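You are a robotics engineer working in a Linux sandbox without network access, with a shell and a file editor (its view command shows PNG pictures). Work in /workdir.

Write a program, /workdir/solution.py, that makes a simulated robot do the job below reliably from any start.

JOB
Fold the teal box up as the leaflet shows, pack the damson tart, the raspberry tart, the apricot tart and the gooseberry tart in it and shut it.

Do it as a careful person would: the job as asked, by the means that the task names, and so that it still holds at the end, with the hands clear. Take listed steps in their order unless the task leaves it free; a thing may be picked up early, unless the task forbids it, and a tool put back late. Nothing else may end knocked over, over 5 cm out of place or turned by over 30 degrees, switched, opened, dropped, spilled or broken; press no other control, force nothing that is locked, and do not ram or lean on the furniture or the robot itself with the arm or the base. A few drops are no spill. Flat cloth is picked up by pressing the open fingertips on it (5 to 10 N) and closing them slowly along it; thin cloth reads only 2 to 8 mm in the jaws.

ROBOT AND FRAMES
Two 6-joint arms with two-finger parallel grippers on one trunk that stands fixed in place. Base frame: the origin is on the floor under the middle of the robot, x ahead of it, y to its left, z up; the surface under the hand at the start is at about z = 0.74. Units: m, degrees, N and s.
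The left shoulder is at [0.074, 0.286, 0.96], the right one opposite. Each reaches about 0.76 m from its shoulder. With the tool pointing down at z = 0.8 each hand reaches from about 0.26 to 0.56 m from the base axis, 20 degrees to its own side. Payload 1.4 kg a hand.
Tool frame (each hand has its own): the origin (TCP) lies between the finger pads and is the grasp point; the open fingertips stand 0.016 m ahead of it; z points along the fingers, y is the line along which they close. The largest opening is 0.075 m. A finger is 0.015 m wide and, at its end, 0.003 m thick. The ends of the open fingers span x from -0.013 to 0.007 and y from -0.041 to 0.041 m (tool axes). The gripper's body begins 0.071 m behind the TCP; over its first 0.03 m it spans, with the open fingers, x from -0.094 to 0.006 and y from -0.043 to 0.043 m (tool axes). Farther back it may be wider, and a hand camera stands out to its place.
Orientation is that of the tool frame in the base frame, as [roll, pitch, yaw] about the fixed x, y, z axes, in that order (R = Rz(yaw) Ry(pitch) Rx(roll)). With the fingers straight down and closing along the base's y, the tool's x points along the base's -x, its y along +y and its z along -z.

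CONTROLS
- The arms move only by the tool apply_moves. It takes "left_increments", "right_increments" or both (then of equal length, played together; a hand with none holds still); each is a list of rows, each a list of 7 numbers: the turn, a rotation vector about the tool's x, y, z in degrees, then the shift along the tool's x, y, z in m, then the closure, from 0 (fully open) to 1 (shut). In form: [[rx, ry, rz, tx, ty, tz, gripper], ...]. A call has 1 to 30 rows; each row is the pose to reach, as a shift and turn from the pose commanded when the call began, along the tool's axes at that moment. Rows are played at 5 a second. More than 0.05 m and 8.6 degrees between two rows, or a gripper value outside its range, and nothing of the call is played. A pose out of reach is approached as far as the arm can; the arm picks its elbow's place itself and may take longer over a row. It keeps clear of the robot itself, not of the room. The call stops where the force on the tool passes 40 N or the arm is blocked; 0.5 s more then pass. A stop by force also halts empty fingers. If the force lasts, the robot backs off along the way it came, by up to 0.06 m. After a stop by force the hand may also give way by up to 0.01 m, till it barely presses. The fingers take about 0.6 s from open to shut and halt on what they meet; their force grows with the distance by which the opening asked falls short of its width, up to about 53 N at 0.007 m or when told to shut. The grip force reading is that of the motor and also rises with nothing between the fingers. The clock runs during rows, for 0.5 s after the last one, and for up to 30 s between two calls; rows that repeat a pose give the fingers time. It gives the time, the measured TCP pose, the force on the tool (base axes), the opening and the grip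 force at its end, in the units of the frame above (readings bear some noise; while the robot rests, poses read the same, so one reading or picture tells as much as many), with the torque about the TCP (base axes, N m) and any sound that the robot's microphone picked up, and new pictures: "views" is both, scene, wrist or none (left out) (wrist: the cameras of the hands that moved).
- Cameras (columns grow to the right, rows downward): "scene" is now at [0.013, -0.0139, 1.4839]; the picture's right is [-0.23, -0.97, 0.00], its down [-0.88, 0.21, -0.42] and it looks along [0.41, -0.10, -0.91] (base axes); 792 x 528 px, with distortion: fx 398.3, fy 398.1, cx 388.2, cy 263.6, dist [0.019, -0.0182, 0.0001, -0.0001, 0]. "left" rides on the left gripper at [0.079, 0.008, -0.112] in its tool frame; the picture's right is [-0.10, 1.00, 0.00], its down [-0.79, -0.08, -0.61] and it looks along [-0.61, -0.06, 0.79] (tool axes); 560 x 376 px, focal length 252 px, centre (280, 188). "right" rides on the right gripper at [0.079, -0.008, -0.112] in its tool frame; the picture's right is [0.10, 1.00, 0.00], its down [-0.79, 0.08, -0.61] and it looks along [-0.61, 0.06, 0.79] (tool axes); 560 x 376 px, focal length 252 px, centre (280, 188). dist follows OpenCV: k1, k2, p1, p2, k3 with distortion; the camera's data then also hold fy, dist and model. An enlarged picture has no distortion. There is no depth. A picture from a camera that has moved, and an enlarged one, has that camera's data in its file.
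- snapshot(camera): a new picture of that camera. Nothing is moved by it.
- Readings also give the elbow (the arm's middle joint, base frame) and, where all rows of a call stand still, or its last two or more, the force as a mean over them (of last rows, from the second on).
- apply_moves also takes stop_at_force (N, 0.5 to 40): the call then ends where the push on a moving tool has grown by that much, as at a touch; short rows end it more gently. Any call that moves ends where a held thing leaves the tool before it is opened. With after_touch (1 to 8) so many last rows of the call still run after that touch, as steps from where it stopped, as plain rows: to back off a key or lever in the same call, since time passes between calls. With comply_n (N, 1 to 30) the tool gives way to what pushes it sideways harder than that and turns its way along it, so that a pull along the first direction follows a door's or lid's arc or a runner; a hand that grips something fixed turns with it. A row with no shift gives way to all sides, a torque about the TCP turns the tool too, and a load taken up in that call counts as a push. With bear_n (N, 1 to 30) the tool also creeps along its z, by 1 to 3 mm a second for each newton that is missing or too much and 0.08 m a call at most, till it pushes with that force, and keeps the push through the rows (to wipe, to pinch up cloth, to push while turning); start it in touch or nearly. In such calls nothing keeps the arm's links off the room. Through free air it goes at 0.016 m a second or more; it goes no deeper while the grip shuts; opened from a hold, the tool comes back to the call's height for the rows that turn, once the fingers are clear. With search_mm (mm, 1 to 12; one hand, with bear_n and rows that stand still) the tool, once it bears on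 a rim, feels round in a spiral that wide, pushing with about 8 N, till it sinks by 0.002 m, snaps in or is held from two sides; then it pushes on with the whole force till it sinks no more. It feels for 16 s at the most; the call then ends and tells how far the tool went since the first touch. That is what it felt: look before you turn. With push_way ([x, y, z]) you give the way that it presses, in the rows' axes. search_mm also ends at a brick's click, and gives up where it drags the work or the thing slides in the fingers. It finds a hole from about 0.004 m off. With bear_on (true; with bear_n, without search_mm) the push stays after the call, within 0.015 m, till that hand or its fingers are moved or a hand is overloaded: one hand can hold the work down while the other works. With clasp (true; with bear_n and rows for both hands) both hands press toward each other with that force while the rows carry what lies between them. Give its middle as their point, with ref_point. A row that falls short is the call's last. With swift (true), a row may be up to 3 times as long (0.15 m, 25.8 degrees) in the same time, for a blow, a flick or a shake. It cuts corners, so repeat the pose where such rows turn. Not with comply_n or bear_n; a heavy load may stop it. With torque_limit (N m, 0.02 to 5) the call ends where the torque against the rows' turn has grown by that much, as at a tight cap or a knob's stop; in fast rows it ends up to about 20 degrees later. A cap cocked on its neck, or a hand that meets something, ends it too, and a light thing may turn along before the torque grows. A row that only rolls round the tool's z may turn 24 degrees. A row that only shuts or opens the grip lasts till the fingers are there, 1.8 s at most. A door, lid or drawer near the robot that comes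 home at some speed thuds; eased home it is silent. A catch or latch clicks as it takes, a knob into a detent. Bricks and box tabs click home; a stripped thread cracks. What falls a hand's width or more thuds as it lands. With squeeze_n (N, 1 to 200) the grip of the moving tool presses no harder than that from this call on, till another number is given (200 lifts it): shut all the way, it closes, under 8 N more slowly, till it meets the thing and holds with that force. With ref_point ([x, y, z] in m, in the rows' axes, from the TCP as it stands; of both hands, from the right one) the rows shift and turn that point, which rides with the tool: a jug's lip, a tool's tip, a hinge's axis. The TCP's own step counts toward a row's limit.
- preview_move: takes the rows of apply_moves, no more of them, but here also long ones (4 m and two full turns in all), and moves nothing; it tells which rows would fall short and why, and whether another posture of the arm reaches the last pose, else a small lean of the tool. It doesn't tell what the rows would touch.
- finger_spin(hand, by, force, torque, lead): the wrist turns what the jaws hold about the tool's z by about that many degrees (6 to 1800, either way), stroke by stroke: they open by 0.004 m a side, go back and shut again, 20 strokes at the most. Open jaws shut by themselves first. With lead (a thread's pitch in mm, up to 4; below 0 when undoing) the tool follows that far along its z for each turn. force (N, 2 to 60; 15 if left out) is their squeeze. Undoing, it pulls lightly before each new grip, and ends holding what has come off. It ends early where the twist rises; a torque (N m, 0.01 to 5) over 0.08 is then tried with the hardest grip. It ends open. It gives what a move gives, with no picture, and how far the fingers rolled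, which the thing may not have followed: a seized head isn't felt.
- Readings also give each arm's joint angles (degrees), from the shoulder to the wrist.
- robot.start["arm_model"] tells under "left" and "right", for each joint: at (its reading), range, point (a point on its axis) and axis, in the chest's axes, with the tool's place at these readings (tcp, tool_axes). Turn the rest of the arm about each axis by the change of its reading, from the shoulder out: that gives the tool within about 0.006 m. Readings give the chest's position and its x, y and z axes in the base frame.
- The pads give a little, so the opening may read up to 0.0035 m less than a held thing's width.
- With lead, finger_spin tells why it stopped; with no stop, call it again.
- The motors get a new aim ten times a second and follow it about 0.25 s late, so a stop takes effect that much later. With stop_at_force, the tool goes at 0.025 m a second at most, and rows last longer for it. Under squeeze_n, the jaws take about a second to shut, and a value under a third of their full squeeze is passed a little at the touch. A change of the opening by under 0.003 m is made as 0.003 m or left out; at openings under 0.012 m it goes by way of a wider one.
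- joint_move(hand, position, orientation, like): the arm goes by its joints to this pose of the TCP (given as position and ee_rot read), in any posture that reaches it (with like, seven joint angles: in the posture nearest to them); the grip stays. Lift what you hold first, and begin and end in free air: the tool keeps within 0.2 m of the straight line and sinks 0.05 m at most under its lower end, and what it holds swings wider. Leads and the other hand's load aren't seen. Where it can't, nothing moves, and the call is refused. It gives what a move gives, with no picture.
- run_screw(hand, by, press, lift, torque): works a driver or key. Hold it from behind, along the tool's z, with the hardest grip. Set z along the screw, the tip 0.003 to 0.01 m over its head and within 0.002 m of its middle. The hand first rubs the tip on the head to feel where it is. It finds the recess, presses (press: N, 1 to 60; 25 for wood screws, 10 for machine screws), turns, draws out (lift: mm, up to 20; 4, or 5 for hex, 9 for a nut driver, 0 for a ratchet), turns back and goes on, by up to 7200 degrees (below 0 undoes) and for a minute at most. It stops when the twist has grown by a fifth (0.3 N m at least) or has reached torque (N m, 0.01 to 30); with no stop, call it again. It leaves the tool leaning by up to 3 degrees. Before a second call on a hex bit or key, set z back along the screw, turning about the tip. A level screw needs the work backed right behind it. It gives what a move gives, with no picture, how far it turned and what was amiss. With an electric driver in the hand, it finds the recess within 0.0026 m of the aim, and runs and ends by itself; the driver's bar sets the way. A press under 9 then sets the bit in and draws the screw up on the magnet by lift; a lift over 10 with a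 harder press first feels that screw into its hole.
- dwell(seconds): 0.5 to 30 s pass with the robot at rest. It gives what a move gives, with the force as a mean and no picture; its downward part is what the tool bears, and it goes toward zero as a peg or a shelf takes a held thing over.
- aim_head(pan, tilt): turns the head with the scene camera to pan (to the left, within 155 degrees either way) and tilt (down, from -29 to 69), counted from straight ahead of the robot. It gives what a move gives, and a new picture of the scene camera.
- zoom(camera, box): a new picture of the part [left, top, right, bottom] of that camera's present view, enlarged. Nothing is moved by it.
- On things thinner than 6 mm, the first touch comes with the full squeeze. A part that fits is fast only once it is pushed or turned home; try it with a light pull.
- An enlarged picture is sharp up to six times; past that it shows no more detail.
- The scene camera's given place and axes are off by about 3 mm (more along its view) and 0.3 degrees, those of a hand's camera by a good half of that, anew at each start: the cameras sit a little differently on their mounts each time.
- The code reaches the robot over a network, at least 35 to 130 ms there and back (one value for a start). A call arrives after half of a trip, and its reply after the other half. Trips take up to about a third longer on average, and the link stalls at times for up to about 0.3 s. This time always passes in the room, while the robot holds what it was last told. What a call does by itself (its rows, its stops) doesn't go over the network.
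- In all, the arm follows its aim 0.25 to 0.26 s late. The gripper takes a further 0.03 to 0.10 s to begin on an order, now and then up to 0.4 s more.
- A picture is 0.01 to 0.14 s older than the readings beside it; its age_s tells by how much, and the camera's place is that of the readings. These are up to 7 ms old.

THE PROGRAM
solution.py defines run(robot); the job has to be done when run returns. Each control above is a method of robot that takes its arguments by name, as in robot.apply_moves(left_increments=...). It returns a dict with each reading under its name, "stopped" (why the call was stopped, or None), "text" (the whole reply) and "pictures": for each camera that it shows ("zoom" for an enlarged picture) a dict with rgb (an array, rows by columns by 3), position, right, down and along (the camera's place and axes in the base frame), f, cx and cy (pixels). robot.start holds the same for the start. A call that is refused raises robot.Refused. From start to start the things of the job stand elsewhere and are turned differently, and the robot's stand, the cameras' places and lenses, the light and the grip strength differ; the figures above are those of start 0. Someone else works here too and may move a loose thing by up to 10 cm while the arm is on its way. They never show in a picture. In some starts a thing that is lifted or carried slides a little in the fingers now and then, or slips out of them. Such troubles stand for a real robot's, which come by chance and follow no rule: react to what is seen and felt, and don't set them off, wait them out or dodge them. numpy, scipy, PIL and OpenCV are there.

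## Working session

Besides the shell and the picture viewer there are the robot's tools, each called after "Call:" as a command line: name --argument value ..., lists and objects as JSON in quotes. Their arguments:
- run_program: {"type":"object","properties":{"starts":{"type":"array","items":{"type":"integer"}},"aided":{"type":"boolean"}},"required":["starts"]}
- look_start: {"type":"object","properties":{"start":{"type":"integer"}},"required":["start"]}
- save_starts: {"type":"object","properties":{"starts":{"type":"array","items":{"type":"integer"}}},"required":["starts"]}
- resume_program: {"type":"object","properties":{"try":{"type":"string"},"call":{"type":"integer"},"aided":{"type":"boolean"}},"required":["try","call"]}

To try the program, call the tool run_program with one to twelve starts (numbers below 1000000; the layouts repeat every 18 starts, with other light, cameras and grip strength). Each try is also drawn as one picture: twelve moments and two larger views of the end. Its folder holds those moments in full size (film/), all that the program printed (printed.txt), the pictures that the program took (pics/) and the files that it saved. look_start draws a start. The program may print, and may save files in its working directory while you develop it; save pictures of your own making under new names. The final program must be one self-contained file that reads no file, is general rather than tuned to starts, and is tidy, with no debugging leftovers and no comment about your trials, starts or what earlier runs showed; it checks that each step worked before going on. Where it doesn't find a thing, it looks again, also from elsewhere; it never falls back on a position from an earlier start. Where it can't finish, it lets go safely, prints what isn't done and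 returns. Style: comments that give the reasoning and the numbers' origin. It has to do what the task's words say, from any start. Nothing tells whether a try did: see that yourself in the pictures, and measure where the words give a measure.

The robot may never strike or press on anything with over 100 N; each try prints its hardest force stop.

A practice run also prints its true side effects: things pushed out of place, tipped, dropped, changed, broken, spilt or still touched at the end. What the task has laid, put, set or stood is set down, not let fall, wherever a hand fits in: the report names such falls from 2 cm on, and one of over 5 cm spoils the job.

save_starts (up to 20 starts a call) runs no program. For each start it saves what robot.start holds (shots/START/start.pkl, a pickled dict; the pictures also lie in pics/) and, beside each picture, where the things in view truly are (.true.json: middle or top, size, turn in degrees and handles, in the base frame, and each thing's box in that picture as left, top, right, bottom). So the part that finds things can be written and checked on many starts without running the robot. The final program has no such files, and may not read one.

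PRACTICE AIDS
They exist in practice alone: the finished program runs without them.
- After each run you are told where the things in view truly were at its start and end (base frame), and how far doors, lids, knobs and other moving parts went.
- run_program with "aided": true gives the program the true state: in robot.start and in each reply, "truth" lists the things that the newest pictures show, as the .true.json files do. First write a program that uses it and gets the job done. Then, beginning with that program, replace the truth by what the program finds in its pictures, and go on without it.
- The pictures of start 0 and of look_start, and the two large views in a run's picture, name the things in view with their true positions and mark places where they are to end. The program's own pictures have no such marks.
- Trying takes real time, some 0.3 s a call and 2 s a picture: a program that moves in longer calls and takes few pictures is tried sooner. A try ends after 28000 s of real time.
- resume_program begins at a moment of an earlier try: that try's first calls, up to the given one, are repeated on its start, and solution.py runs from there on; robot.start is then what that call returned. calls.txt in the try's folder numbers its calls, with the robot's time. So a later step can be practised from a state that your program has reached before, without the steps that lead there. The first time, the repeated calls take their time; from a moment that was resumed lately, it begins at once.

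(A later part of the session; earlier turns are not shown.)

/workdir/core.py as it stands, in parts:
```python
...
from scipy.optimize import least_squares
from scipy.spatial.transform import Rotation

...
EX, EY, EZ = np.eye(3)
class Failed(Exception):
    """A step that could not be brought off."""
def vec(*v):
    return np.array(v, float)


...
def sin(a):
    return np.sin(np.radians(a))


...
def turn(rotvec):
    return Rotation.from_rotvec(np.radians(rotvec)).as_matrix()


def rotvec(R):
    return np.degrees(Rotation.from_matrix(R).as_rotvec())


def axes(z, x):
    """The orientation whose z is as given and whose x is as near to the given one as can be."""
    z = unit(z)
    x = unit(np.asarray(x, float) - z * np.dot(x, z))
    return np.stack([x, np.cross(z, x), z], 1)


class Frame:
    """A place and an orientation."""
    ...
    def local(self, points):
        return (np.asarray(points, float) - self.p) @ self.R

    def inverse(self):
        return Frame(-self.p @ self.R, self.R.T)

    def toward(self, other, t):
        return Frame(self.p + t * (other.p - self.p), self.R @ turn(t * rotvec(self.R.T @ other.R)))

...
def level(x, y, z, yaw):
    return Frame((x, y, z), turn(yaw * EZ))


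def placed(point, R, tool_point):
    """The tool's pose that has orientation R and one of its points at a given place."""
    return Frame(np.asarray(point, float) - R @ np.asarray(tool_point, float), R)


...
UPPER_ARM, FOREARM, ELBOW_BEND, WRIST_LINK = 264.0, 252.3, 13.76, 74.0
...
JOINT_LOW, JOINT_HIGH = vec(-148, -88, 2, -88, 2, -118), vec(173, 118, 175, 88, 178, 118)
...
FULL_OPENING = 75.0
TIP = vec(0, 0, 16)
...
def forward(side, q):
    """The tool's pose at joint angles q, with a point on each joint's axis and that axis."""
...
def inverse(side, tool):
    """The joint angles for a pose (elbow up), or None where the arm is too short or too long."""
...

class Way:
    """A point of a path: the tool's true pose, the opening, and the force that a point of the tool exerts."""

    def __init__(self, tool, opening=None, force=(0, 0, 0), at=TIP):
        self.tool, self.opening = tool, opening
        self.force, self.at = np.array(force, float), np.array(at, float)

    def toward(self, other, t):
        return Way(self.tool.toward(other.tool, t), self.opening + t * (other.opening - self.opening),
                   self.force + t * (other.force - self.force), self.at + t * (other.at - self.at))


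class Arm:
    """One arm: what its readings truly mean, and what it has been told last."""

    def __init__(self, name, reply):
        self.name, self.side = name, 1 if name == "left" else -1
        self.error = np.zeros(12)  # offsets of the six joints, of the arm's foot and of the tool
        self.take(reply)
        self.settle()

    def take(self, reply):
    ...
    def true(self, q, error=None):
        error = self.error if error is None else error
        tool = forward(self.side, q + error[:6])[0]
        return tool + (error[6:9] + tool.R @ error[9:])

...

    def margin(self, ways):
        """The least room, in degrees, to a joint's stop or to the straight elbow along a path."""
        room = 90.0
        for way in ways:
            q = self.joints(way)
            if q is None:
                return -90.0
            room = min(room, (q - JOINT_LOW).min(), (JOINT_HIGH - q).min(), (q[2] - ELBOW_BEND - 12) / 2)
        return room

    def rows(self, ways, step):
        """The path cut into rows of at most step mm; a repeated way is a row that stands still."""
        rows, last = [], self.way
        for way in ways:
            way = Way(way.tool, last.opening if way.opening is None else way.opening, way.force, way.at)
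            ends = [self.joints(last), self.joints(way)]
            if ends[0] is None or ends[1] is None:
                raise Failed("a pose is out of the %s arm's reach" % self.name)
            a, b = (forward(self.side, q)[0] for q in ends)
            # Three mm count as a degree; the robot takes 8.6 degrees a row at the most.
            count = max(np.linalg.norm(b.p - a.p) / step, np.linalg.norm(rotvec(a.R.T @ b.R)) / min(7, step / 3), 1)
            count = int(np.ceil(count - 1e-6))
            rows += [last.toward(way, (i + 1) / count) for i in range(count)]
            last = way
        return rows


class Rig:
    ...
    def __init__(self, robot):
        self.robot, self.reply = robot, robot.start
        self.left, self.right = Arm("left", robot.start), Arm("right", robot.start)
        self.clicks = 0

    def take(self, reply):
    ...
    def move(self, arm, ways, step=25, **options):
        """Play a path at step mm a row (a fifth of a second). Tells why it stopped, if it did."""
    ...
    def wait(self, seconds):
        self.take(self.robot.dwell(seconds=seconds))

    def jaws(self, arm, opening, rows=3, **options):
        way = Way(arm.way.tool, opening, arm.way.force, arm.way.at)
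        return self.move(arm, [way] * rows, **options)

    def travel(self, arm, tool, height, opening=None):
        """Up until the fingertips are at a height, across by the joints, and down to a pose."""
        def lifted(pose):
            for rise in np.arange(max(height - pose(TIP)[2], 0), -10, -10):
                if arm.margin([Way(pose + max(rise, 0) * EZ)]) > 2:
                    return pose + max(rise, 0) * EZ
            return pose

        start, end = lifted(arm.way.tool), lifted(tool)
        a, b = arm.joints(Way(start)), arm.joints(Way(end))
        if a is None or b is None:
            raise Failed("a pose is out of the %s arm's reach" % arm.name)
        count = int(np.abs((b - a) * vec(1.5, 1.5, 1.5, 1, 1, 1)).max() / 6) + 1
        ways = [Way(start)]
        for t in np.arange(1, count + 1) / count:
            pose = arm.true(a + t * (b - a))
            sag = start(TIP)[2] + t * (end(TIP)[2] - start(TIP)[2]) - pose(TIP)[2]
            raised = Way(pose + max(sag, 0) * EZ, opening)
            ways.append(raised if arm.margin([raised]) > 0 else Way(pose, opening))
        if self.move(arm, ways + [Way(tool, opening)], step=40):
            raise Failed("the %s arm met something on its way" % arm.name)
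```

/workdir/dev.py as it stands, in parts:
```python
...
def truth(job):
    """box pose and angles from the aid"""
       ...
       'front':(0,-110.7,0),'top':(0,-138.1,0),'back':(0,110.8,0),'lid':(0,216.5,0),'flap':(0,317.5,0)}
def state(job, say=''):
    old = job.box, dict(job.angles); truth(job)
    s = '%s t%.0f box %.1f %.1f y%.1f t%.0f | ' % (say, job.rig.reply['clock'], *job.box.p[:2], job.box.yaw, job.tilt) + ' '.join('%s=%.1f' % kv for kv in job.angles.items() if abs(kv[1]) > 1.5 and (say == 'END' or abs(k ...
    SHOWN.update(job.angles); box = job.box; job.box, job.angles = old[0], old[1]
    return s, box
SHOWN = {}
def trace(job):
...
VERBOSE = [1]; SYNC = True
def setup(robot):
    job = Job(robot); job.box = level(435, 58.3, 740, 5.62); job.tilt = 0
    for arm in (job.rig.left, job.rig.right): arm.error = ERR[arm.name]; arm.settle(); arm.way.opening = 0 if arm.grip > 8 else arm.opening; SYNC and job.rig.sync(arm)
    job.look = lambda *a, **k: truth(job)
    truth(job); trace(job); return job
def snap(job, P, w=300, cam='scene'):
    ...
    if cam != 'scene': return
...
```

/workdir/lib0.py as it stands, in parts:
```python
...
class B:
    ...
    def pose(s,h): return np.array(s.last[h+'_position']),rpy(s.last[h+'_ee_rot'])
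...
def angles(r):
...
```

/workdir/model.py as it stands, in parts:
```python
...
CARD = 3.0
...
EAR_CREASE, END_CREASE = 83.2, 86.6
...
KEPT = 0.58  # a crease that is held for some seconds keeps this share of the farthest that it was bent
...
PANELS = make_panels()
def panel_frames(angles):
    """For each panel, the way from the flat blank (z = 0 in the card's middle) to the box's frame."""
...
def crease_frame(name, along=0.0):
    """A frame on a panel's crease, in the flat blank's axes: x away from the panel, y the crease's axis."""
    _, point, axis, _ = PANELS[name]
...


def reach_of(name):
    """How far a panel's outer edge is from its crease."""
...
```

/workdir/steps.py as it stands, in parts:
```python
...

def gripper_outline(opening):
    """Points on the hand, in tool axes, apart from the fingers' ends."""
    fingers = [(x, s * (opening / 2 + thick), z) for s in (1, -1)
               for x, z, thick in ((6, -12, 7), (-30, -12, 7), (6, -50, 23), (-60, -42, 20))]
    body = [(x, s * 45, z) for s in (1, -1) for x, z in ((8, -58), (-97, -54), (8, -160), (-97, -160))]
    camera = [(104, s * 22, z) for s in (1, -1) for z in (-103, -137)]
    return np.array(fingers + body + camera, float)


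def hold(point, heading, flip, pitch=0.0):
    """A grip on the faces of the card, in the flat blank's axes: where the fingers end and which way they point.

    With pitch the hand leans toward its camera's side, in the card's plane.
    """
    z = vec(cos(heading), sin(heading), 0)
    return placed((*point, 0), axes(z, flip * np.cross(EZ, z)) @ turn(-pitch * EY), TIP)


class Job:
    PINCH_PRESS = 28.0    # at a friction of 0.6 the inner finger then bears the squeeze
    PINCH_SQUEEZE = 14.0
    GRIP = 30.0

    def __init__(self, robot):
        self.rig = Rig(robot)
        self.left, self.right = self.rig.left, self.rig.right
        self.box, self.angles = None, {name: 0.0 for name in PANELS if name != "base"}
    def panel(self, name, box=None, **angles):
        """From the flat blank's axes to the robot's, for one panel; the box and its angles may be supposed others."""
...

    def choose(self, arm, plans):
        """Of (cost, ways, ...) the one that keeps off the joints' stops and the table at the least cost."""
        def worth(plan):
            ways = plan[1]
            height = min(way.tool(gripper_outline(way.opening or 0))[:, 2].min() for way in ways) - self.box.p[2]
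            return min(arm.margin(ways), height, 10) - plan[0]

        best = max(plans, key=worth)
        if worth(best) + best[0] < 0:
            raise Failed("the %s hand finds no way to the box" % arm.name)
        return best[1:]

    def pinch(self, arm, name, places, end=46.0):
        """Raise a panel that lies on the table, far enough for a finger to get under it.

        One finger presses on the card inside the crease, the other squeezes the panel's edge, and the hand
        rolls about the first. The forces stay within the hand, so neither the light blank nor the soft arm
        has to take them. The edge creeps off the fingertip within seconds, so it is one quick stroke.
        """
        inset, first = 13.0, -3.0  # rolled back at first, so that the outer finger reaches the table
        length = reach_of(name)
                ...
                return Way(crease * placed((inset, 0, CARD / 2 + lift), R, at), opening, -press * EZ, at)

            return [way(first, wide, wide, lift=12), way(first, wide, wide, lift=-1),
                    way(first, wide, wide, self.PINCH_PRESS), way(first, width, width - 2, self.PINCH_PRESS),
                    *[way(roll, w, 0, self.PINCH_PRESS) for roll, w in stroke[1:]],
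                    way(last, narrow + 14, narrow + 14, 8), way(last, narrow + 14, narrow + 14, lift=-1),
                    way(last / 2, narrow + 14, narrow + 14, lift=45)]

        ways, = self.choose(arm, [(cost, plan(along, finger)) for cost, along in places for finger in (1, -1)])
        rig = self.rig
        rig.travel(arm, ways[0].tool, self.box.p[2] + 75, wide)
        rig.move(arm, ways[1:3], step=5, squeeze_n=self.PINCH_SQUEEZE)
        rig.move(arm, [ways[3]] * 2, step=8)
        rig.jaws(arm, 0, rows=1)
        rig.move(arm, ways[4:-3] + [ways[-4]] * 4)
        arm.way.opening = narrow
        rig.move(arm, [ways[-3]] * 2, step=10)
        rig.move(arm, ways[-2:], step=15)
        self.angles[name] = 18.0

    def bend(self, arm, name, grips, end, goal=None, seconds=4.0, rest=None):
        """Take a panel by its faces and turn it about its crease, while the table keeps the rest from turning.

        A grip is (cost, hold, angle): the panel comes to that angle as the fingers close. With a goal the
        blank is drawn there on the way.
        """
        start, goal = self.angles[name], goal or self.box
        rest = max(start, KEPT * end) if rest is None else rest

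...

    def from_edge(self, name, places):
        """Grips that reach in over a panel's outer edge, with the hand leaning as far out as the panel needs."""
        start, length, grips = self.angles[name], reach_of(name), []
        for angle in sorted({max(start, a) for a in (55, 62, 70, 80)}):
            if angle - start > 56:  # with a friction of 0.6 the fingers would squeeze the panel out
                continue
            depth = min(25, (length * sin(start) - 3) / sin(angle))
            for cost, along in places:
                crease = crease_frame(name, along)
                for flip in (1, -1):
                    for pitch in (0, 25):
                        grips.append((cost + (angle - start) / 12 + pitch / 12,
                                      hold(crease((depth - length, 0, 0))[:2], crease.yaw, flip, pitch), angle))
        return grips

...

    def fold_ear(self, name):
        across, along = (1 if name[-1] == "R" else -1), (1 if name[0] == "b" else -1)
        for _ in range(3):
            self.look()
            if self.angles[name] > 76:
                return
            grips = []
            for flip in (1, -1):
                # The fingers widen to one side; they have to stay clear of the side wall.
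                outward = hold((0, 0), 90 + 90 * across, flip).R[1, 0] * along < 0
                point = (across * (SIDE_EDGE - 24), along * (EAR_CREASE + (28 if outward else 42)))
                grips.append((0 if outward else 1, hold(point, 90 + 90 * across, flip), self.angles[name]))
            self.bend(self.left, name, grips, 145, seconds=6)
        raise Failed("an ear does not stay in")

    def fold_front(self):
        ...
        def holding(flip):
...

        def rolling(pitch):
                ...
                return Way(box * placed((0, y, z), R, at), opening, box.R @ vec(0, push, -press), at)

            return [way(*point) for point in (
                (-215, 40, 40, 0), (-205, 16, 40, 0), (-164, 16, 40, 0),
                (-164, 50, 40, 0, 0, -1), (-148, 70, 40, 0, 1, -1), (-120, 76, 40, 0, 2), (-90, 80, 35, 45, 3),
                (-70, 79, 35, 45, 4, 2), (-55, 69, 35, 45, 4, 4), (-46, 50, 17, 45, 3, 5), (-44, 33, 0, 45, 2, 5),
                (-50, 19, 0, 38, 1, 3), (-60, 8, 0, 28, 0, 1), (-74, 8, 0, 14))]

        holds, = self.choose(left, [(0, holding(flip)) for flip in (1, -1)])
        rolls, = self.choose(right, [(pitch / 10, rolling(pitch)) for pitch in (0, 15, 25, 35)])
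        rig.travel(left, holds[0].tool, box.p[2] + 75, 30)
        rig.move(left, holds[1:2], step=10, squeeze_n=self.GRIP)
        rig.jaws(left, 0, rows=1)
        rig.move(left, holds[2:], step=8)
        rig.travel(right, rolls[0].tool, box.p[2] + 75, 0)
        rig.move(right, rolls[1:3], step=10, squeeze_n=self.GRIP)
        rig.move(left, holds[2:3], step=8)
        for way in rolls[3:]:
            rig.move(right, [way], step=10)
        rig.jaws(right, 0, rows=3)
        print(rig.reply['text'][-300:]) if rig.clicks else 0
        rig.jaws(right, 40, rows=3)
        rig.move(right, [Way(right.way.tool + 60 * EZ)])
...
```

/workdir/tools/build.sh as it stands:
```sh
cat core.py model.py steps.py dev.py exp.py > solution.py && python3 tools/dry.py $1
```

```bash
cd /workdir; python3 - <<'E'
s=open('dev.py').read()
a=s.index('def state(job'); b=s.index('SHOWN = {}')
s=s[:a]+'''def state(job, say=''):
    old = job.box, job.angles; job.angles = dict(SHOWN) if SHOWN else dict(job.angles); truth(job)
    s = '%s t%.0f box %.1f %.1f y%.1f t%.0f | ' % (say, job.rig.reply['clock'], *job.box.p[:2], job.box.yaw, job.tilt) + ' '.join('%s=%.1f' % kv for kv in job.angles.items() if (say == 'END' and abs(kv[1]) > 1.5 or abs(kv[1] - SHOWN.get(kv[0], kv[1])) > 0.9))
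    SHOWN.update({k: v for k, v in job.angles.items() if say == 'END' or abs(v - SHOWN.get(k, 999)) > 0.9}); box = job.box; job.box, job.angles = old
    return s, box
'''+s[b:]
open('dev.py','w').write(s)
s=open('steps.py').read()
s=s.replace("def pinch(self, arm, name, places, end=46.0)","def pinch(self, arm, name, places, end=43.0)").replace("rig.move(arm, ways[4:-3] + [ways[-4]] * 4)","rig.move(arm, ways[4:-3] + [ways[-4]])")
open('steps.py','w').write(s)
E
cat > exp.py <<'E'
def main(job):
    job.box=level(347.7,248.8,740,-2.7); job.angles.update(sideL=89,sideR=88.5,fearL=90,fearR=90,front=89.5,top=86,inner=93); job.look(); rig=job.rig
    VERBOSE[0]=0
    job.fold_ear('bearR'); print(state(job,'END')[0]); job.fold_ear('bearL'); print(state(job,'END')[0])
    goal=level(335,200,740,0)
    for name,places,end in (('wingR',[(0,230),(1,200),(1,260)],150),('wingL',[(0,230),(1,200),(1,260)],150),('flap',[(0,0),(1,-40),(1,40)],150)):
        for k in range(4):
            job.look()
            if job.angles[name]>70: break
            if job.angles[name]<14: job.pinch(job.left,name,places)
            else: job.bend(job.left,name,job.from_edge(name,places),end,goal,seconds=7)
            print(state(job,'END')[0])
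E
sh tools/build.sh
```

```text
END t23 box 347.7 248.8 y-2.7 t0 | front=89.5 top=86.0 inner=93.0 sideR=88.5 fearR=90.0 bearR=84.1 sideL=89.0 fearL=90.0
END t43 box 347.7 248.8 y-2.7 t0 | front=89.5 top=86.0 inner=93.0 sideR=88.5 fearR=90.0 bearR=84.1 sideL=89.0 fearL=90.0
END t57 box 347.7 248.8 y-2.7 t0 | front=89.5 top=86.0 inner=93.0 sideR=88.5 fearR=90.0 bearR=84.1 sideL=89.0 fearL=90.0
END t73 box 335.0 200.0 y0.0 t0 | front=89.5 top=86.0 inner=93.0 sideR=88.5 fearR=90.0 bearR=84.1 sideL=89.0 fearL=90.0
END t86 box 335.0 200.0 y0.0 t0 | front=89.5 top=86.0 inner=93.0 sideR=88.5 fearR=90.0 bearR=84.1 sideL=89.0 fearL=90.0
#MARGIN left 0.8 [-22.   69.   76.6  87.2 106.6  79.1]
END t101 box 335.0 200.0 y0.0 t0 | front=89.5 top=86.0 inner=93.0 sideR=88.5 fearR=90.0 bearR=84.1 sideL=89.0 fearL=90.0
END t115 box 335.0 200.0 y0.0 t0 | front=89.5 top=86.0 inner=93.0 sideR=88.5 fearR=90.0 bearR=84.1 sideL=89.0 fearL=90.0
END t130 box 335.0 200.0 y0.0 t0 | front=89.5 top=86.0 inner=93.0 sideR=88.5 fearR=90.0 bearR=84.1 sideL=89.0 fearL=90.0
END t130 box 335.0 200.0 y0.0 t0 | front=89.5 top=86.0 inner=93.0 sideR=88.5 fearR=90.0 bearR=84.1 sideL=89.0 fearL=90.0
```

Call:
resume_program --try "041_start2" --call 100 --aided true

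```text
start 2: the program ran to its end; ended at 332 s after 28 calls; force stops 0; side effects: none; picture: runs/043_start2/film.png
truly, at the start (base frame, m): teal box middle [0.435, 0.058, 0.741], turned 6.0 degrees; damson tart middle [0.435, -0.321, 0.761], turned -39.0 degrees; teal box inside top [0.435, 0.06, 0.743], turned 6.0 degrees; raspberry tart middle [0.501, -0.374, 0.761], turned -16.0 degrees; apricot tart middle [0.492, -0.251, 0.761], turned 7.0 degrees; gooseberry tart middle [0.557, -0.304, 0.761], turned 30.0 degrees; teal box left side middle [0.33, 0.048, 0.741], turned to 0.0 degrees (shut 90.0, open 0.0); teal box left front ear middle [0.341, -0.064, 0.741], turned to -0.0 degrees (shut 90.0, open 0.0); teal box left back ear middle [0.319, 0.158, 0.741], turned to 0.0 degrees (shut 90.0, open 0.0); teal box front wall middle [0.446, -0.052, 0.741], turned to -0.0 degrees (shut 90.0, open 0.0); teal box back wall middle [0.424, 0.169, 0.741], turned to -0.0 degrees (shut 90.0, open 0.0); cooling board middle [0.496, -0.312, 0.746], turned -39.0 degrees; teal box wall top middle [0.448, -0.079, 0.741], turned to -0.0 degrees (shut 90.0, open 0.0); teal box inner wall middle [0.451, -0.106, 0.741], turned to 0.0 degrees (shut 90.0, open 0.0); teal box left lid wing middle [0.319, 0.268, 0.741], turned to 0.0 degrees (shut 90.0, open 0.0); teal box right side middle [0.54, 0.069, 0.741], turned to 0.0 degrees (shut 90.0, open 0.0)
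truly, at the end (base frame, m): teal box middle [0.404, 0.211, 0.742], turned 30.0 degrees; damson tart middle [0.435, -0.321, 0.761], turned -39.0 degrees; teal box inside top [0.403, 0.213, 0.743], turned 30.0 degrees; raspberry tart middle [0.501, -0.374, 0.761], turned -16.0 degrees; apricot tart middle [0.492, -0.251, 0.761], turned 7.0 degrees; gooseberry tart middle [0.557, -0.304, 0.761], turned 30.0 degrees; teal box right back ear middle [0.405, 0.319, 0.765], turned to 71.9 degrees (shut 90.0, open 0.0); teal box back wall middle [0.348, 0.307, 0.742], turned to -0.0 degrees (shut 90.0, open 0.0); teal box right side middle [0.474, 0.253, 0.766], turned to 90.5 degrees (shut 90.0, open 0.0); teal box left back ear middle [0.277, 0.265, 0.765], turned to 0.1 degrees (shut 90.0, open 0.0); teal box lid middle [0.294, 0.398, 0.741], turned to 0.0 degrees (shut 90.0, open 0.0); teal box right lid wing middle [0.375, 0.449, 0.742], turned to 0.1 degrees (shut 90.0, open 0.0); teal box left side middle [0.333, 0.17, 0.766], turned to 89.1 degrees (shut 90.0, open 0.0); teal box inner wall middle [0.444, 0.143, 0.766], turned to 93.3 degrees (shut 90.0, open 0.0); teal box wall top middle [0.446, 0.139, 0.79], turned to 85.8 degrees (shut 90.0, open 0.0); teal box front wall middle [0.448, 0.137, 0.766], turned to 89.4 degrees (shut 90.0, open 0.0)
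truly, parts that move: teal box left side turns from 90 (shut) to 0 (open) degrees: 0 at the start, 0 to 89.1 on the way, 89.1 at the end; teal box left front ear turns from 90 (shut) to 0 (open) degrees: -0 at the start, -0 to -0 on the way, -0 at the end; teal box left back ear turns from 90 (shut) to 0 (open) degrees: 0 at the start, 0 to 0.1 on the way, 0.1 at the end; teal box front wall turns from 90 (shut) to 0 (open) degrees: -0 at the start, -0 to 89.4 on the way, 89.4 at the end; teal box back wall turns from 90 (shut) to 0 (open) degrees: -0 at the start, -0.1 to 0.3 on the way, -0 at the end; teal box wall top turns from 90 (shut) to 0 (open) degrees: -0 at the start, -0 to 85.8 on the way, 85.8 at the end; teal box inner wall turns from 90 (shut) to 0 (open) degrees: 0 at the start, 0 to 93.3 on the way, 93.3 at the end; teal box left lid wing turns from 90 (shut) to 0 (open) degrees: 0 at the start, 0 to 0.2 on the way, 0.2 at the end
Traceback (most recent call last):
  File "solution.py", line 658, in run
    try: main(job)
         ~~~~^^^^^
  File "solution.py", line 664, in main
    job.fold_ear('bearR'); print(state(job,'END')[0]); job.fold_ear('bearL'); print(state(job,'END')[0])
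    ~~~~~~~~~~~~^^^^^^^^^
  File "solution.py", line 559, in fold_ear
    raise Failed("an ear does not stay in")
<run_path>.Failed: an ear does not stay in

END t332 box 403.9 211.5 y30.5 t0 | front=89.4 top=85.8 inner=93.0 sideR=90.5 fearR=90.0 bearR=71.9 sideL=89.1 fearL=90.0
```

```bash
cd /workdir
python3 - <<'E'
s=open('core.py').read()
s=s.replace('''class Way:
''','''def hand_gap(points, opening):
    """How far points, in tool axes, are from the hand; below zero within it."""
    x, y, z = points[:, 0], np.abs(points[:, 1]), points[:, 2]
    thick = np.interp(z, (-50, -12, 16), (23, 6.8, 2.2))
    flare = np.interp(z, (-54, -42, -26, 16), (-97, -60, -42, -5.5))
    finger = np.max([z - 16, -58 - z, x - 6, 0.73 * (flare - x), opening / 2 - y, y - opening / 2 - thick], 0)
    body = np.max([z + 56, -210 - z, x - 8, -97 - x, y - 45], 0)
    camera = np.max([z + 103, -140 - z, x - 104, -x, y - 22], 0)
    return np.minimum(np.minimum(finger, body), camera)


def hand_outline(opening):
    """The hand's corners in tool axes, apart from the fingers' ends."""
    fingers = [(x, s * (opening / 2 + thick), z) for s in (1, -1)
               for x, z, thick in ((6, -12, 7), (-30, -12, 7), (6, -50, 23), (-60, -42, 20))]
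    body = [(x, s * 45, z) for s in (1, -1) for x, z in ((8, -58), (-97, -54), (8, -200), (-97, -200))]
    camera = [(104, s * 22, z) for s in (1, -1) for z in (-103, -137)]
    return np.array(fingers + body + camera, float)


def balls(side, q):
    """The forearm and the hand as balls: their middles and radii, the forearm's first."""
    tool, joints, _ = forward(side, q)
    forearm = [joints[2] + t * (joints[3] - joints[2]) for t in (0, 0.25, 0.5, 0.75, 1)]
    hand = tool([(-44, 0, -166), (-44, 0, -125), (-44, 0, -85), (-20, 0, -35), (0, 0, 0), (90, 0, -120), (45, 0, -120)])
    return np.vstack([forearm, hand]), vec(42, 42, 42, 42, 42, 50, 62, 62, 42, 20, 30, 20)


class Way:
''')
s=s.replace('''    def margin(self, ways):
        """The least room, in degrees, to a joint's stop or to the straight elbow along a path."""
        room = 90.0
        for way in ways:
            q = self.joints(way)
            if q is None:
                return -90.0
            room = min(room, (q - JOINT_LOW).min(), (JOINT_HIGH - q).min(), (q[2] - ELBOW_BEND - 12) / 2)
        return room
''','''    def margin(self, way):
        """The room, in degrees, to a joint's stop or to the straight elbow."""
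        q = self.joints(way)
        return -90.0 if q is None else min((q - JOINT_LOW).min(), (JOINT_HIGH - q).min(), (q[2] - ELBOW_BEND - 12) / 2)

    def balls(self, tool):
        return balls(self.side, self.joints(Way(tool)) + self.error[:6])
''')
a=s.index('    def travel(self')
s=s[:a]+'''    def clearance(self, arm, tool, opening, points):
        """The room between an arm at a pose and the table, the other arm and some points."""
        other = self.right if arm is self.left else self.left
        (mine, radii), (theirs, their_radii) = arm.balls(tool), balls(other.side, other.q + other.error[:6])
        room = min(tool(hand_outline(opening))[:, 2].min() - self.table,
                   (np.linalg.norm(mine[:, None] - theirs, axis=2) - radii[:, None] - their_radii).min())
        if len(points):
            room = min(room, hand_gap(tool.local(points), opening).min(),
                       np.linalg.norm(mine[3:5, None] - points, axis=2).min() - radii[4])
        return room

    def travel(self, arm, tool, opening, points):
        """Up, across by the joints and down to a pose, just so high that the table and the points are missed."""
        def raised(pose, height):
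            """Straight up as far as the wrist allows, and the rest with the shoulder."""
            for rise in np.arange(height, -1, -10):
                if rise < 10 or arm.margin(Way(pose + rise * EZ)) > 2:
                    q = arm.joints(Way(pose + rise * EZ))
                    return [arm.joints(Way(pose)), q, q - vec(0, (height - rise) / 5, 0, 0, 0, 0)]

        def line(a, b):
            count = int(np.abs((b - a) * vec(1.5, 1.5, 1.5, 1, 1, 1)).max() / 4) + 1
            return [arm.true(a + t * (b - a)) for t in np.arange(1, count + 1) / count]

        def room(poses, openings):
            return min(self.clearance(arm, pose, wide, points) for pose in poses for wide in openings)

        start, before = arm.way.tool, arm.way.opening
        if arm.joints(Way(start)) is None or arm.joints(Way(tool)) is None:
            raise Failed("a pose is out of the %s arm's reach" % arm.name)
        paths = []
        for height in (40, 70, 100, 140, 180, 230, 280, 340):
            up, down = (raised(pose, max(self.table + height - pose(TIP)[2], 0)) for pose in (start, tool))
            rising, across = line(*up[:2]) + line(*up[1:]), line(up[2], down[2])
            sinking = line(down[2], down[1]) + line(down[1], down[0])
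            # The ends may be as close to things as they have to be; between them the hand keeps 20 mm off.
            spare = min(room(rising, [before]) - min(room([start], [before]) - 2, 8),
                        room(sinking, [opening]) - min(room([tool], [opening]) - 2, 8),
                        room(across, [FULL_OPENING]) - 20, min(pose(TIP)[2] for pose in across) - self.table - 35)
            paths.append((spare, [Way(pose, before) for pose in rising] + [Way(pose, opening) for pose in across + sinking]))
            if spare >= 0:
                break
        spare, ways = max(paths, key=lambda path: path[0])
        if spare < -12:
            raise Failed("the %s arm finds no free way" % arm.name)
        if self.move(arm, thinned(ways), step=40):
            raise Failed("the %s arm met something on its way" % arm.name)
'''
s=s.replace('''class Arm:
''','''def thinned(ways):
    """A path without the points that all but repeat the one before."""
    kept = ways[-1:]
    for way in ways[-2::-1]:
        change = way.tool.inverse() * kept[0].tool
        if np.linalg.norm(change.p) > 8 or np.linalg.norm(rotvec(change.R)) > 2:
            kept.insert(0, way)
    return kept


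class Arm:
''')
s=s.replace("        self.clicks = 0\n","        self.clicks, self.table = 0, 740.0\n")
open('core.py','w').write(s)

s=open('model.py').read()
s+='''

def spread(outline, spacing=7.0):
    """Points along a panel's outline and all over it."""
    corners = np.array(outline, float)
    edges = [a + t * (b - a) for a, b in zip(corners, np.roll(corners, -1, 0))
             for t in np.arange(0, 1, spacing / 1.5 / np.linalg.norm(b - a))]
    low, high = corners.min(0), corners.max(0)
    inside = [(x, y) for x in np.arange(low[0] + 5, high[0], 2 * spacing) for y in np.arange(low[1] + 5, high[1], 2 * spacing)
              if cv2.pointPolygonTest(corners.astype(np.float32), (x, y), False) > 0]
    return np.array([(x, y, 0) for x, y in edges + inside])


SPREAD = {name: spread(panel[3]) for name, panel in PANELS.items()}


def hangs_on(name, other):
    return name is not None and (name == other or hangs_on(PANELS[name][0], other))


def card_points(angles, without=()):
    """Points all over the box in its own frame, without some panels."""
    return np.vstack([frame(SPREAD[name]) for name, frame in panel_frames(angles).items() if name not in without])


def rocked(box, angle):
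    """The box's pose when the tray is tipped up about the back wall's crease."""
    crease = Frame((0, END_CREASE, CARD / 2))
    return box * crease * Frame(R=turn(-angle * EX)) * crease.inverse()
'''
open('model.py','w').write(s)

s=open('steps.py').read()
a=s.index('def gripper_outline'); b=s.index('def hold(')
s=s[:a]+s[b:]
a=s.index('    def choose('); b=s.index('    def pinch(')
s=s[:a]+'''    def choose(self, arm, plans, without=(), angles=None):
        """Of plans (cost, ways) the one that best keeps off the joints' stops and all but some panels.

        A way at which the box has been moved says so in its attribute box.
        """
        points, best = card_points(angles or self.angles, without), (-np.inf, -np.inf, None)
        for cost, ways in sorted(plans, key=lambda plan: plan[0]):
            room = min(8, *map(arm.margin, ways))
            for way in ways:
                if room < 0 or room - cost <= best[0]:
                    break
                room = min(room, self.rig.clearance(arm, way.tool, way.opening, (way.box or self.box)(points)))
            if room >= 0 and room - cost > best[0]:
                best = room - cost, room, ways
        if best[2] is None:
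            raise Failed("the %s hand finds no way to the box" % arm.name)
        print('#plan cost %.1f room %.1f' % (best[1] - best[0], best[1]))
        return best[2]

    def go(self, arm, way):
        self.rig.travel(arm, way.tool, way.opening, self.box(card_points(self.angles)))

    def park(self, arm):
        """Out to the side, where the head sees past the arm."""
        self.go(arm, Way(arm.true(vec(-72, 10, 80, 75, 90, 0)), arm.way.opening))

'''+s[b:]
s=s.replace('''ways, = self.choose(arm, [(cost, plan(along, finger)) for cost, along in places for finger in (1, -1)])
        rig = self.rig
        rig.travel(arm, ways[0].tool, self.box.p[2] + 75, wide)''','''ways = self.choose(arm, [(cost, plan(along, finger)) for cost, along in places for finger in (1, -1)],
                           [other for other in PANELS if hangs_on(other, name) or other == PANELS[name][0]])
        rig = self.rig
        self.go(arm, ways[0])''')
a=s.index('    def bend('); b=s.index('    def from_edge(')
s=s[:a]+'''    def bend(self, arm, name, grips, end, goal=None, seconds=6.0, press=5.0, rock=0.0):
        """Take a panel by its faces and turn it about its crease, while the table keeps the rest from turning.

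        A grip is (cost, hold, angle): the panel comes to that angle as the fingers close. With a goal the
        blank is drawn there on the way; with rock the box is first tipped back that far, onto its lid.
        """
        start, goal = self.angles[name], goal or self.box
        rest = max(start, KEPT * end)

        def plan(grip, angle):
            def way(angle, box, press=0.0, opening=0.0):
                return Way(self.panel(name, box, **{name: angle}) * grip, opening, -press * EZ, box=box)

            # The panel lies aslant between the open fingers, its edge on the outer pad.
            slant, aligned = angle - start, way(angle, self.box).tool
            crease = crease_frame(name)
            edge = crease((-reach_of(name), crease.local(grip(TIP))[1], 0))
            depth = min(np.linalg.norm(edge - grip(TIP)), 30)
            opening = depth * abs(np.tan(np.radians(slant))) + 24
            inward = self.panel(name, **{name: angle}).R @ EZ
            shift = self.panel(name)(edge) - self.panel(name, **{name: angle})(edge) + inward * (opening / 2 - 12)
            around, upright, off = aligned + shift, max(angle, min(end, 80)), way(rest, goal, opening=40.0)
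            return ([Way(around + -(depth + 15) * around.R[:, 2], opening), Way(around, opening), Way(around, opening - 16),
                     way(angle, self.box, press / 2 * (not rock)), way(upright, self.box, press / 2 * (not rock))]
                    + [way(upright, rocked(self.box.toward(goal, t), t * rock), 2 * t) for t in (0.25, 0.5, 0.75, 1)]
                    + [way(a, rocked(goal, rock), press) for a in np.linspace(upright, end, 7)[1:]]
                    + [way(a, rocked(goal, rock)) for a in np.linspace(end, rest, 5)[1:]]
                    + [way(rest, rocked(goal, t * rock)) for t in (0.75, 0.5, 0.25, 0) if rock]
                    + [off, Way(off.tool + -(depth + 15) * off.tool.R[:, 2], 40.0, box=goal)])

        ways = self.choose(arm, [(cost, plan(grip, angle)) for cost, grip, angle in grips],
                           [other for other in PANELS if hangs_on(other, name)])
        rig = self.rig
        self.go(arm, ways[0])
        rig.move(arm, ways[1:3], step=10, squeeze_n=self.GRIP)
        rig.jaws(arm, 0, rows=1)
        rig.move(arm, ways[3:15], step=18)
        rig.wait(seconds)
        rig.move(arm, ways[15:-2])
        rig.jaws(arm, 40, rows=2)
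        rig.move(arm, ways[-1:])
        self.box, self.angles[name] = goal, rest

'''+s[b:]
s=s.replace('''            depth = min(25, (length * sin(start) - 3) / sin(angle))
''','''            depth = 25 if aloft else min(25, (length * sin(start) - 3) / sin(angle))
''').replace("def from_edge(self, name, places):","def from_edge(self, name, places, aloft=False):")
s=s.replace("for a in (55, 62, 70, 80)}","for a in (20 if aloft else 55, 40 if aloft else 55, 55, 62, 70, 80)}").replace("for pitch in (0, 25):","for pitch in (-25, 0, 25, 40) if aloft else (0, 25):").replace("+ pitch / 12,","+ abs(pitch) / 12,")
s=s.replace("self.bend(self.left, name, grips, 145, seconds=6)","self.bend(self.left, name, grips, 150, press=press)").replace("def fold_ear(self, name):","def fold_ear(self, name, press=5.0):")
s=s.replace("holds, = self.choose(left, [(0, holding(flip)) for flip in (1, -1)])","holds = self.choose(left, [(0, holding(flip)) for flip in (1, -1)], ['sideL'])")
s=s.replace("rolls, = self.choose(right, [(pitch / 10, rolling(pitch)) for pitch in (0, 15, 25, 35)])","rolls = self.choose(right, [(pitch / 10, rolling(pitch)) for pitch in (0, 15, 25, 35)], list(PANELS)[:-1])")
s=s.replace("rig.travel(left, holds[0].tool, box.p[2] + 75, 30)","self.go(left, holds[0])").replace("rig.travel(right, rolls[0].tool, box.p[2] + 75, 0)","self.go(right, rolls[0])")
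s+='''
    def take_front(self, arm, path):
        """Grip the double wall from above, so that the box can be brought along a path of (pose, press).

        Gives the ways of that path.
        """
        def plan(along, flip, pitch):
            grip = placed((along, 3.3 - END_CREASE, 17), axes(-EZ, flip * EX) @ turn(-pitch * EY), TIP)
            around = self.box * grip
            return ([Way(around + 45 * EZ, 36), Way(around, 36)]
                    + [Way(box * grip, 0, -press * EZ, box=box) for box, press in path])

        ways = self.choose(arm, [(abs(along) / 20 + abs(pitch) / 12, plan(along, flip, pitch)) for along in (-30, 0, 30)
                                 for flip in (1, -1) for pitch in (-30, -15, 0, 15, 30, 45)], FRONT_PANELS)
        self.go(arm, ways[0])
        self.rig.move(arm, ways[1:2], step=12, squeeze_n=self.GRIP + 10)
        self.rig.jaws(arm, 0, rows=1)
        return ways[2:]

    def let_go(self, arm):
        self.rig.move(arm, [Way(arm.way.tool, 0)])
        self.rig.jaws(arm, 36, rows=2)
        self.rig.move(arm, [Way(arm.way.tool + 45 * EZ)])

    def steady(self, goal):
        """The right hand brings the box to a place and holds it there."""
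        ways = self.take_front(self.right, [(self.box.toward(goal, t), 3 * (t == 1)) for t in np.linspace(0, 1, 5)])
        self.rig.move(self.right, ways, step=18)
        self.box = goal

    def raise_back(self):
        """Stand the tray on the back wall and set it down again: the table does the bending, and the lid comes up."""
        up, down = np.linspace(0, 91, 13), np.linspace(91, 0, 13)[1:]
        ways = self.take_front(self.left, [(rocked(self.box, a), 1 + 7 * a / 90) for a in up]
                               + [(rocked(self.box, a), max(8 * (a - 50) / 40, 0)) for a in down])
        self.rig.move(self.left, ways[:13])
        self.rig.wait(6)
        self.rig.move(self.left, ways[13:])
        self.angles["back"] = KEPT * 90
        self.let_go(self.left)
'''
s=s.replace("class Job:","FRONT_PANELS = ('front', 'top', 'inner', 'fearL', 'fearR')\n\n\nclass Job:")
open('steps.py','w').write(s)
s=open('core.py').read()
s=s.replace('''force=(0, 0, 0), at=TIP):
        self.tool, self.opening = tool, opening''','''force=(0, 0, 0), at=TIP, box=None):
        self.tool, self.opening, self.box = tool, opening, box''')
open('core.py','w').write(s)
E
cat > exp.py <<'E'
def main(job):
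    job.box=level(347.7,248.8,740,-2.7); job.angles.update(sideL=89,sideR=88.5,fearL=90,fearR=90,front=89.5,top=86,inner=93); job.look(); rig=job.rig
    VERBOSE[0]=0
    say=lambda s: print('#'+s,state(job)[0])
    job.steady(level(335,200,740,0)); say('held')
    job.fold_ear('bearR',0); say('earR'); job.fold_ear('bearL',0); say('earL')
    job.let_go(job.right); job.park(job.right); job.look()
    VERBOSE[0]=1; job.raise_back(); VERBOSE[0]=0
    job.park(job.left); snap(job,(0,100,50),400); rig.wait(1); job.look(); print(state(job,'END')[0])
    if job.rig.reply['truth']: return
    for name,places in (('wingR',[(0,230),(1,200),(1,260)]),('wingL',[(0,230),(1,200),(1,260)]),('flap',[(0,0),(1,-40),(1,40)])):
        for rock in (0,52):
            print('#',name,rock); job.angles[name]=0
            try: job.bend(job.left,name,job.from_edge(name,places,True),150,rock=rock)
            except Failed as e: print('#',e)
E
time sh tools/build.sh
```

```text
#plan cost 2.5 room 8.0
#held  t15 box 335.0 200.0 y0.0 t0 | 
END t15 box 335.0 200.0 y0.0 t0 | front=89.5 top=86.0 inner=93.0 sideR=88.5 fearR=90.0 sideL=89.0 fearL=90.0Traceback (most recent call last):
  File "<string>", line 797, in run
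  File "<string>", line 805, in main
  File "<string>", line 657, in fold_ear
  File "<string>", line 604, in bend
  File "<string>", line 512, in choose
Failed: the left hand finds no way to the box

END t15 box 335.0 200.0 y0.0 t0 | front=89.5 top=86.0 inner=93.0 sideR=88.5 fearR=90.0 sideL=89.0 fearL=90.0
real	0m1.180s
user	0m1.026s
sys	0m0.147s
```

```bash
cd /workdir; cat >> dev.py <<'E'
def explain(job):
    choose = job.choose
    def wrapped(arm, plans, without=(), angles=None):
        try: return choose(arm, plans, without, angles)
        except Failed:
            fr = panel_frames(angles or job.angles); out = []
            for cost, ways in plans:
                worst = (99,)
                for i, w in enumerate(ways):
                    m = arm.margin(w); worst = min(worst, (m, i, 'joint %s' % (None if m < -89 else arm.joints(w).round())))
                    if m < -89: continue
                    worst = min(worst, (job.rig.clearance(arm, w.tool, w.opening, []), i, 'table/arm'))
                    for n in fr:
                        if n not in without:
                            c = job.rig.clearance(arm, w.tool, w.opening, (w.box or job.box)(fr[n](SPREAD[n])))
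                            if c < worst[0] - .01: worst = (c, i, n)
                out.append((worst, cost))
            for worst, cost in sorted(out, reverse=True)[:3]: print('#  room %.1f at way %d: %s' % worst, 'cost %.1f' % cost)
            raise
    job.choose = wrapped
E
sed -i 's/truth(job); trace(job); return job/truth(job); trace(job); explain(job); return job/' dev.py; sh tools/build.sh | grep '^#'
```

```text
#plan cost 2.5 room 8.0
#held  t15 box 335.0 200.0 y0.0 t0 | 
#  room -30.5 at way 14: table/arm cost 1.0
#  room -61.1 at way 18: joint [  2.  20. 131.  28.  88. 179.] cost 0.0
```

```bash
cd /workdir; python3 - <<'E'
s=open('core.py').read()
a=s.index('def balls(side'); b=s.index('class Way:')
s=s[:a]+'''def hand_skin():
    grid = np.mgrid[-95:104:16.5, -42:43:14, -205:17:17].reshape(3, -1).T
    gap = hand_gap(grid, 0)
    return grid[(gap < 2) & (gap > -14)]


HAND_SKIN, FOREARM_RADIUS = hand_skin(), 40.0


def forearm(side, q):
    """Points along the middle of the forearm and the wrist."""
    joints = forward(side, q)[1]
    return np.array([joints[2] + t * (joints[3] - joints[2]) for t in np.linspace(0, 1, 7)] + [joints[4]])


'''+s[b:]
a=s.index('    def balls(self'); b=s.index('    def rows(')
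s=s[:a]+s[b:]
a=s.index('        (mine, radii)'); b=s.index('    def travel(')
s=s[:a]+'''        mine = forearm(arm.side, arm.joints(Way(tool)) + arm.error[:6])
        room = tool(hand_outline(opening))[:, 2].min() - self.table
        for things, radius in ((points, 0), (other.tool(HAND_SKIN), 12),
                               (forearm(other.side, other.q + other.error[:6]), FOREARM_RADIUS)):
            if len(things):
                room = min(room, hand_gap(tool.local(things), opening).min() - radius,
                           cdist(mine, things).min() - radius - FOREARM_RADIUS)
        return room

'''+s[b:]
s=s.replace("from scipy.spatial.transform","from scipy.spatial.distance import cdist\nfrom scipy.spatial.transform")
open('core.py','w').write(s)
s=open('steps.py').read()
a=s.index('    def steady('); b=s.index('    def raise_back(')
s=s[:a]+'''    def press_top(self, force):
        """The right fingertips bear on the double wall, with the hand leaning out of the left one's way."""
        def plan(along, lean, pitch):
            R = turn(lean * EX) @ axes(-EZ, -EX) @ turn(-pitch * EY)
            corner = vec(5 * np.sign(pitch), 0, 16)
            return [Way(self.box * placed((along, 4 - END_CREASE, z), R, corner), 0, -press * EZ, corner)
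                    for z, press in ((72, 0), (54, 0), (51, force))]

        ways = self.choose(self.right, [((25 - lean) / 5 + pitch / 12, plan(0, lean, pitch))
                                        for lean in (15, 25) for pitch in (0, 15, 30)], FRONT_PANELS)
        self.go(self.right, ways[0])
        self.rig.move(self.right, ways[1:] + ways[-1:], step=8, squeeze_n=15)

    def lift(self, arm, height=45):
        self.rig.move(arm, [Way(arm.way.tool + 5 * EZ), Way(arm.way.tool + height * EZ)])

'''+s[b:]
open('steps.py','w').write(s)
s=open('exp.py').read()
s=s.replace("job.steady(level(335,200,740,0))","job.press_top(6)").replace("job.let_go(job.right)","job.lift(job.right,25)")
open('exp.py','w').write(s)
E
time sh tools/build.sh
```

```text
#plan cost 0.0 room 8.0
#held  t11 box 347.7 248.8 y-2.7 t0 | 
#plan cost 1.0 room 2.4
#earR  t31 box 347.7 248.8 y-2.7 t0 | 
#plan cost 0.0 room 5.4
#earL  t51 box 347.7 248.8 y-2.7 t0 | 
#  room -90.0 at way 14: joint None cost 5.2
#  room -90.0 at way 13: joint None cost 4.0
#  room -124.3 at way 14: joint None cost 2.8
END t62 box 347.7 248.8 y-2.7 t0 | front=89.5 top=86.0 inner=93.0 sideR=88.5 fearR=90.0 sideL=89.0 fearL=90.0Traceback (most recent call last):
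  File "<string>", line 813, in run
  File "<string>", line 843, in main
  File "<string>", line 750, in raise_back
  File "<string>", line 719, in take_front
  File "<string>", line 819, in wrapped
  File "<string>", line 518, in choose
Failed: the left hand finds no way to the box

END t62 box 347.7 248.8 y-2.7 t0 | front=89.5 top=86.0 inner=93.0 sideR=88.5 fearR=90.0 sideL=89.0 fearL=90.0
real	0m9.059s
user	0m8.819s
sys	0m0.211s
```

```bash
cd /workdir; cat > /tmp/scan.py <<'E'
import numpy as np
exec(open('core.py').read()+open('model.py').read()+open('steps.py').read())
def margin(side,t):
    q=inverse(side,t)
    return -90 if q is None else min((q-JOINT_LOW).min(),(JOINT_HIGH-q).min(),(q[2]-ELBOW_BEND-12)/2)
for yaw in (0,15,30):
  print('yaw',yaw,' x=',list(range(320,500,30)))
  for y in range(100,300,30):
    row=[]
    for x in range(320,500,30):
        box=level(x,y,740,yaw); best=(-99,)
        for flip in (1,-1):
          for pitch in (-30,-15,0,15,30,45):
           for along in (-30,0,30):
            grip=placed((along,3.3-END_CREASE,17),axes(-EZ,flip*EX)@turn(-pitch*EY),TIP)
            m=min(min(margin(1,rocked(box,a)*grip),(rocked(box,a)*grip)(hand_outline(0))[:,2].min()-740) for a in (0,30,60,91))
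            best=max(best,(round(min(m,15)),-abs(pitch),flip,along))
        row.append('%3d p%2d f%2d'%(best[0],-best[1],best[2]))
    print(y,' | '.join(row))
E
python3 /tmp/scan.py
```

```text
yaw 0  x= [320, 350, 380, 410, 440, 470]
100 -26 p30 f-1 | -18 p30 f-1 | -11 p30 f-1 |  -5 p30 f-1 |   0 p30 f-1 |   6 p30 f-1
130 -32 p30 f-1 | -20 p30 f-1 | -12 p30 f-1 |  -5 p30 f-1 |   0 p30 f-1 |   6 p30 f-1
160 -30 p45 f-1 | -22 p45 f-1 | -15 p45 f-1 |  -8 p30 f-1 |   0 p30 f-1 |   6 p30 f-1
190 -29 p45 f-1 | -20 p45 f-1 | -13 p45 f-1 |  -7 p45 f-1 |  -2 p45 f-1 |   4 p30 f-1
220 -55 p45 f-1 | -21 p45 f-1 | -12 p45 f-1 |  -6 p45 f-1 |   0 p45 f-1 |   5 p45 f-1
250 -90 p30 f-1 | -49 p45 f-1 | -13 p45 f-1 |  -5 p45 f-1 |   1 p45 f-1 |   7 p45 f-1
280 -90 p30 f-1 | -90 p15 f-1 | -44 p45 f-1 |  -7 p45 f-1 |   2 p45 f-1 |   7 p45 f-1
yaw 15  x= [320, 350, 380, 410, 440, 470]
100 -37 p15 f-1 | -26 p15 f-1 | -18 p15 f-1 | -12 p15 f-1 |  -5 p15 f-1 |   0 p15 f-1
130 -43 p30 f-1 | -32 p30 f-1 | -21 p15 f-1 | -13 p15 f-1 |  -6 p15 f-1 |   0 p15 f-1
160 -41 p30 f-1 | -30 p30 f-1 | -22 p30 f-1 | -15 p30 f-1 |  -9 p15 f-1 |  -1 p15 f-1
190 -46 p45 f-1 | -31 p30 f-1 | -21 p30 f-1 | -14 p30 f-1 |  -8 p30 f-1 |  -2 p30 f-1
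220 -40 p45 f-1 | -31 p45 f-1 | -23 p30 f-1 | -13 p30 f-1 |  -6 p30 f-1 |   0 p30 f-1
250 -40 p45 f-1 | -27 p45 f-1 | -20 p45 f-1 | -14 p45 f-1 |  -6 p30 f-1 |   1 p30 f-1Traceback (most recent call last):
  File "/tmp/scan.py", line 18, in <module>
    row.append('%3d p%2d f%2d'%(best[0],-best[1],best[2]))
                                         ~~~~^^^
IndexError: tuple index out of range
```

```bash
cd /workdir; cat > /tmp/scan.py <<'E'
import numpy as np
exec(open('core.py').read()+open('model.py').read()+open('steps.py').read())
def margin(side,t):
    q=inverse(side,t)
    return -90 if q is None else min((q-JOINT_LOW).min(),(JOINT_HIGH-q).min(),(q[2]-ELBOW_BEND-12)/2)
for yaw in (-15,0,15,30):
  print('yaw',yaw,' x=',list(range(320,500,30)))
  for y in range(130,300,40):
    row=[]
    for x in range(320,500,30):
        box=level(x,y,740,yaw); best=(-99,0,0)
        for flip in (1,-1):
          for pitch in (-30,-15,0,15,30,45):
           for along in (-40,0,40):
            grip=placed((along,3.3-END_CREASE,17),axes(-EZ,flip*EX)@turn(-pitch*EY),TIP); top=-5
            for a in range(0,95,5):
                if min(margin(1,rocked(box,a)*grip),(rocked(box,a)*grip)(hand_outline(0))[:,2].min()-740)<3: break
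                top=a
            best=max(best,(top,-abs(pitch),flip))
        row.append('%3d p%2d f%2d'%(best[0],-best[1],best[2]))
    print(y,' | '.join(row))
E
python3 /tmp/scan.py
```

```text
yaw -15  x= [320, 350, 380, 410, 440, 470]
130  85 p30 f-1 |  85 p30 f-1 |  85 p30 f-1 |  90 p45 f-1 |  90 p45 f-1 |  90 p45 f-1
170  85 p45 f-1 |  85 p45 f-1 |  90 p45 f-1 |  90 p45 f-1 |  90 p45 f-1 |  90 p45 f-1
210  80 p45 f-1 |  85 p45 f-1 |  85 p45 f-1 |  85 p45 f-1 |  90 p45 f-1 |  90 p45 f-1
250  80 p45 f-1 |  80 p45 f-1 |  80 p45 f-1 |  80 p45 f-1 |  80 p45 f-1 |  85 p45 f-1
290  75 p45 f-1 |  75 p45 f-1 |  80 p45 f-1 |  80 p45 f-1 |  80 p45 f-1 |  80 p45 f-1
yaw 0  x= [320, 350, 380, 410, 440, 470]
130  85 p15 f-1 |  85 p15 f-1 |  85 p15 f-1 |  85 p15 f-1 |  90 p30 f-1 |  90 p30 f-1
170  85 p30 f-1 |  85 p30 f-1 |  85 p30 f-1 |  90 p30 f-1 |  90 p30 f-1 |  90 p30 f-1
210  85 p30 f-1 |  85 p30 f-1 |  85 p30 f-1 |  85 p30 f-1 |  90 p45 f-1 |  90 p45 f-1
250  85 p45 f-1 |  85 p45 f-1 |  85 p45 f-1 |  90 p45 f-1 |  90 p45 f-1 |  90 p45 f-1
290  85 p45 f-1 |  80 p45 f-1 |  80 p45 f-1 |  85 p45 f-1 |  90 p45 f-1 |  90 p45 f-1
yaw 15  x= [320, 350, 380, 410, 440, 470]
130  85 p 0 f-1 |  85 p 0 f-1 |  85 p 0 f-1 |  85 p 0 f-1 |  90 p15 f-1 |  90 p15 f-1
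170  85 p15 f-1 |  85 p15 f-1 |  85 p15 f-1 |  85 p15 f-1 |  85 p15 f-1 |  90 p15 f-1
210  85 p30 f-1 |  85 p15 f-1 |  85 p15 f-1 |  85 p15 f-1 |  85 p15 f-1 |  90 p30 f-1
250  85 p30 f-1 |  85 p30 f-1 |  85 p30 f-1 |  85 p30 f-1 |  90 p30 f-1 |  90 p30 f-1
290  80 p30 f-1 |  85 p30 f-1 |  85 p30 f-1 |  85 p30 f-1 |  85 p30 f-1 |  90 p30 f-1
yaw 30  x= [320, 350, 380, 410, 440, 470]
130  85 p 0 f-1 |  85 p 0 f-1 |  85 p 0 f-1 |  85 p 0 f-1 |  85 p 0 f-1 |  85 p 0 f-1
170  85 p 0 f-1 |  85 p 0 f-1 |  85 p 0 f-1 |  85 p 0 f-1 |  85 p 0 f-1 |  85 p 0 f-1
210  85 p 0 f-1 |  85 p 0 f-1 |  85 p 0 f-1 |  85 p 0 f-1 |  85 p 0 f-1 |  85 p 0 f-1
250  85 p15 f-1 |  85 p15 f-1 |  85 p15 f-1 |  85 p15 f-1 |  85 p 0 f-1 |  90 p15 f-1
290  85 p30 f-1 |  85 p30 f-1 |  85 p15 f-1 |  85 p15 f-1 |  85 p15 f-1 |  85 p15 f-1
```

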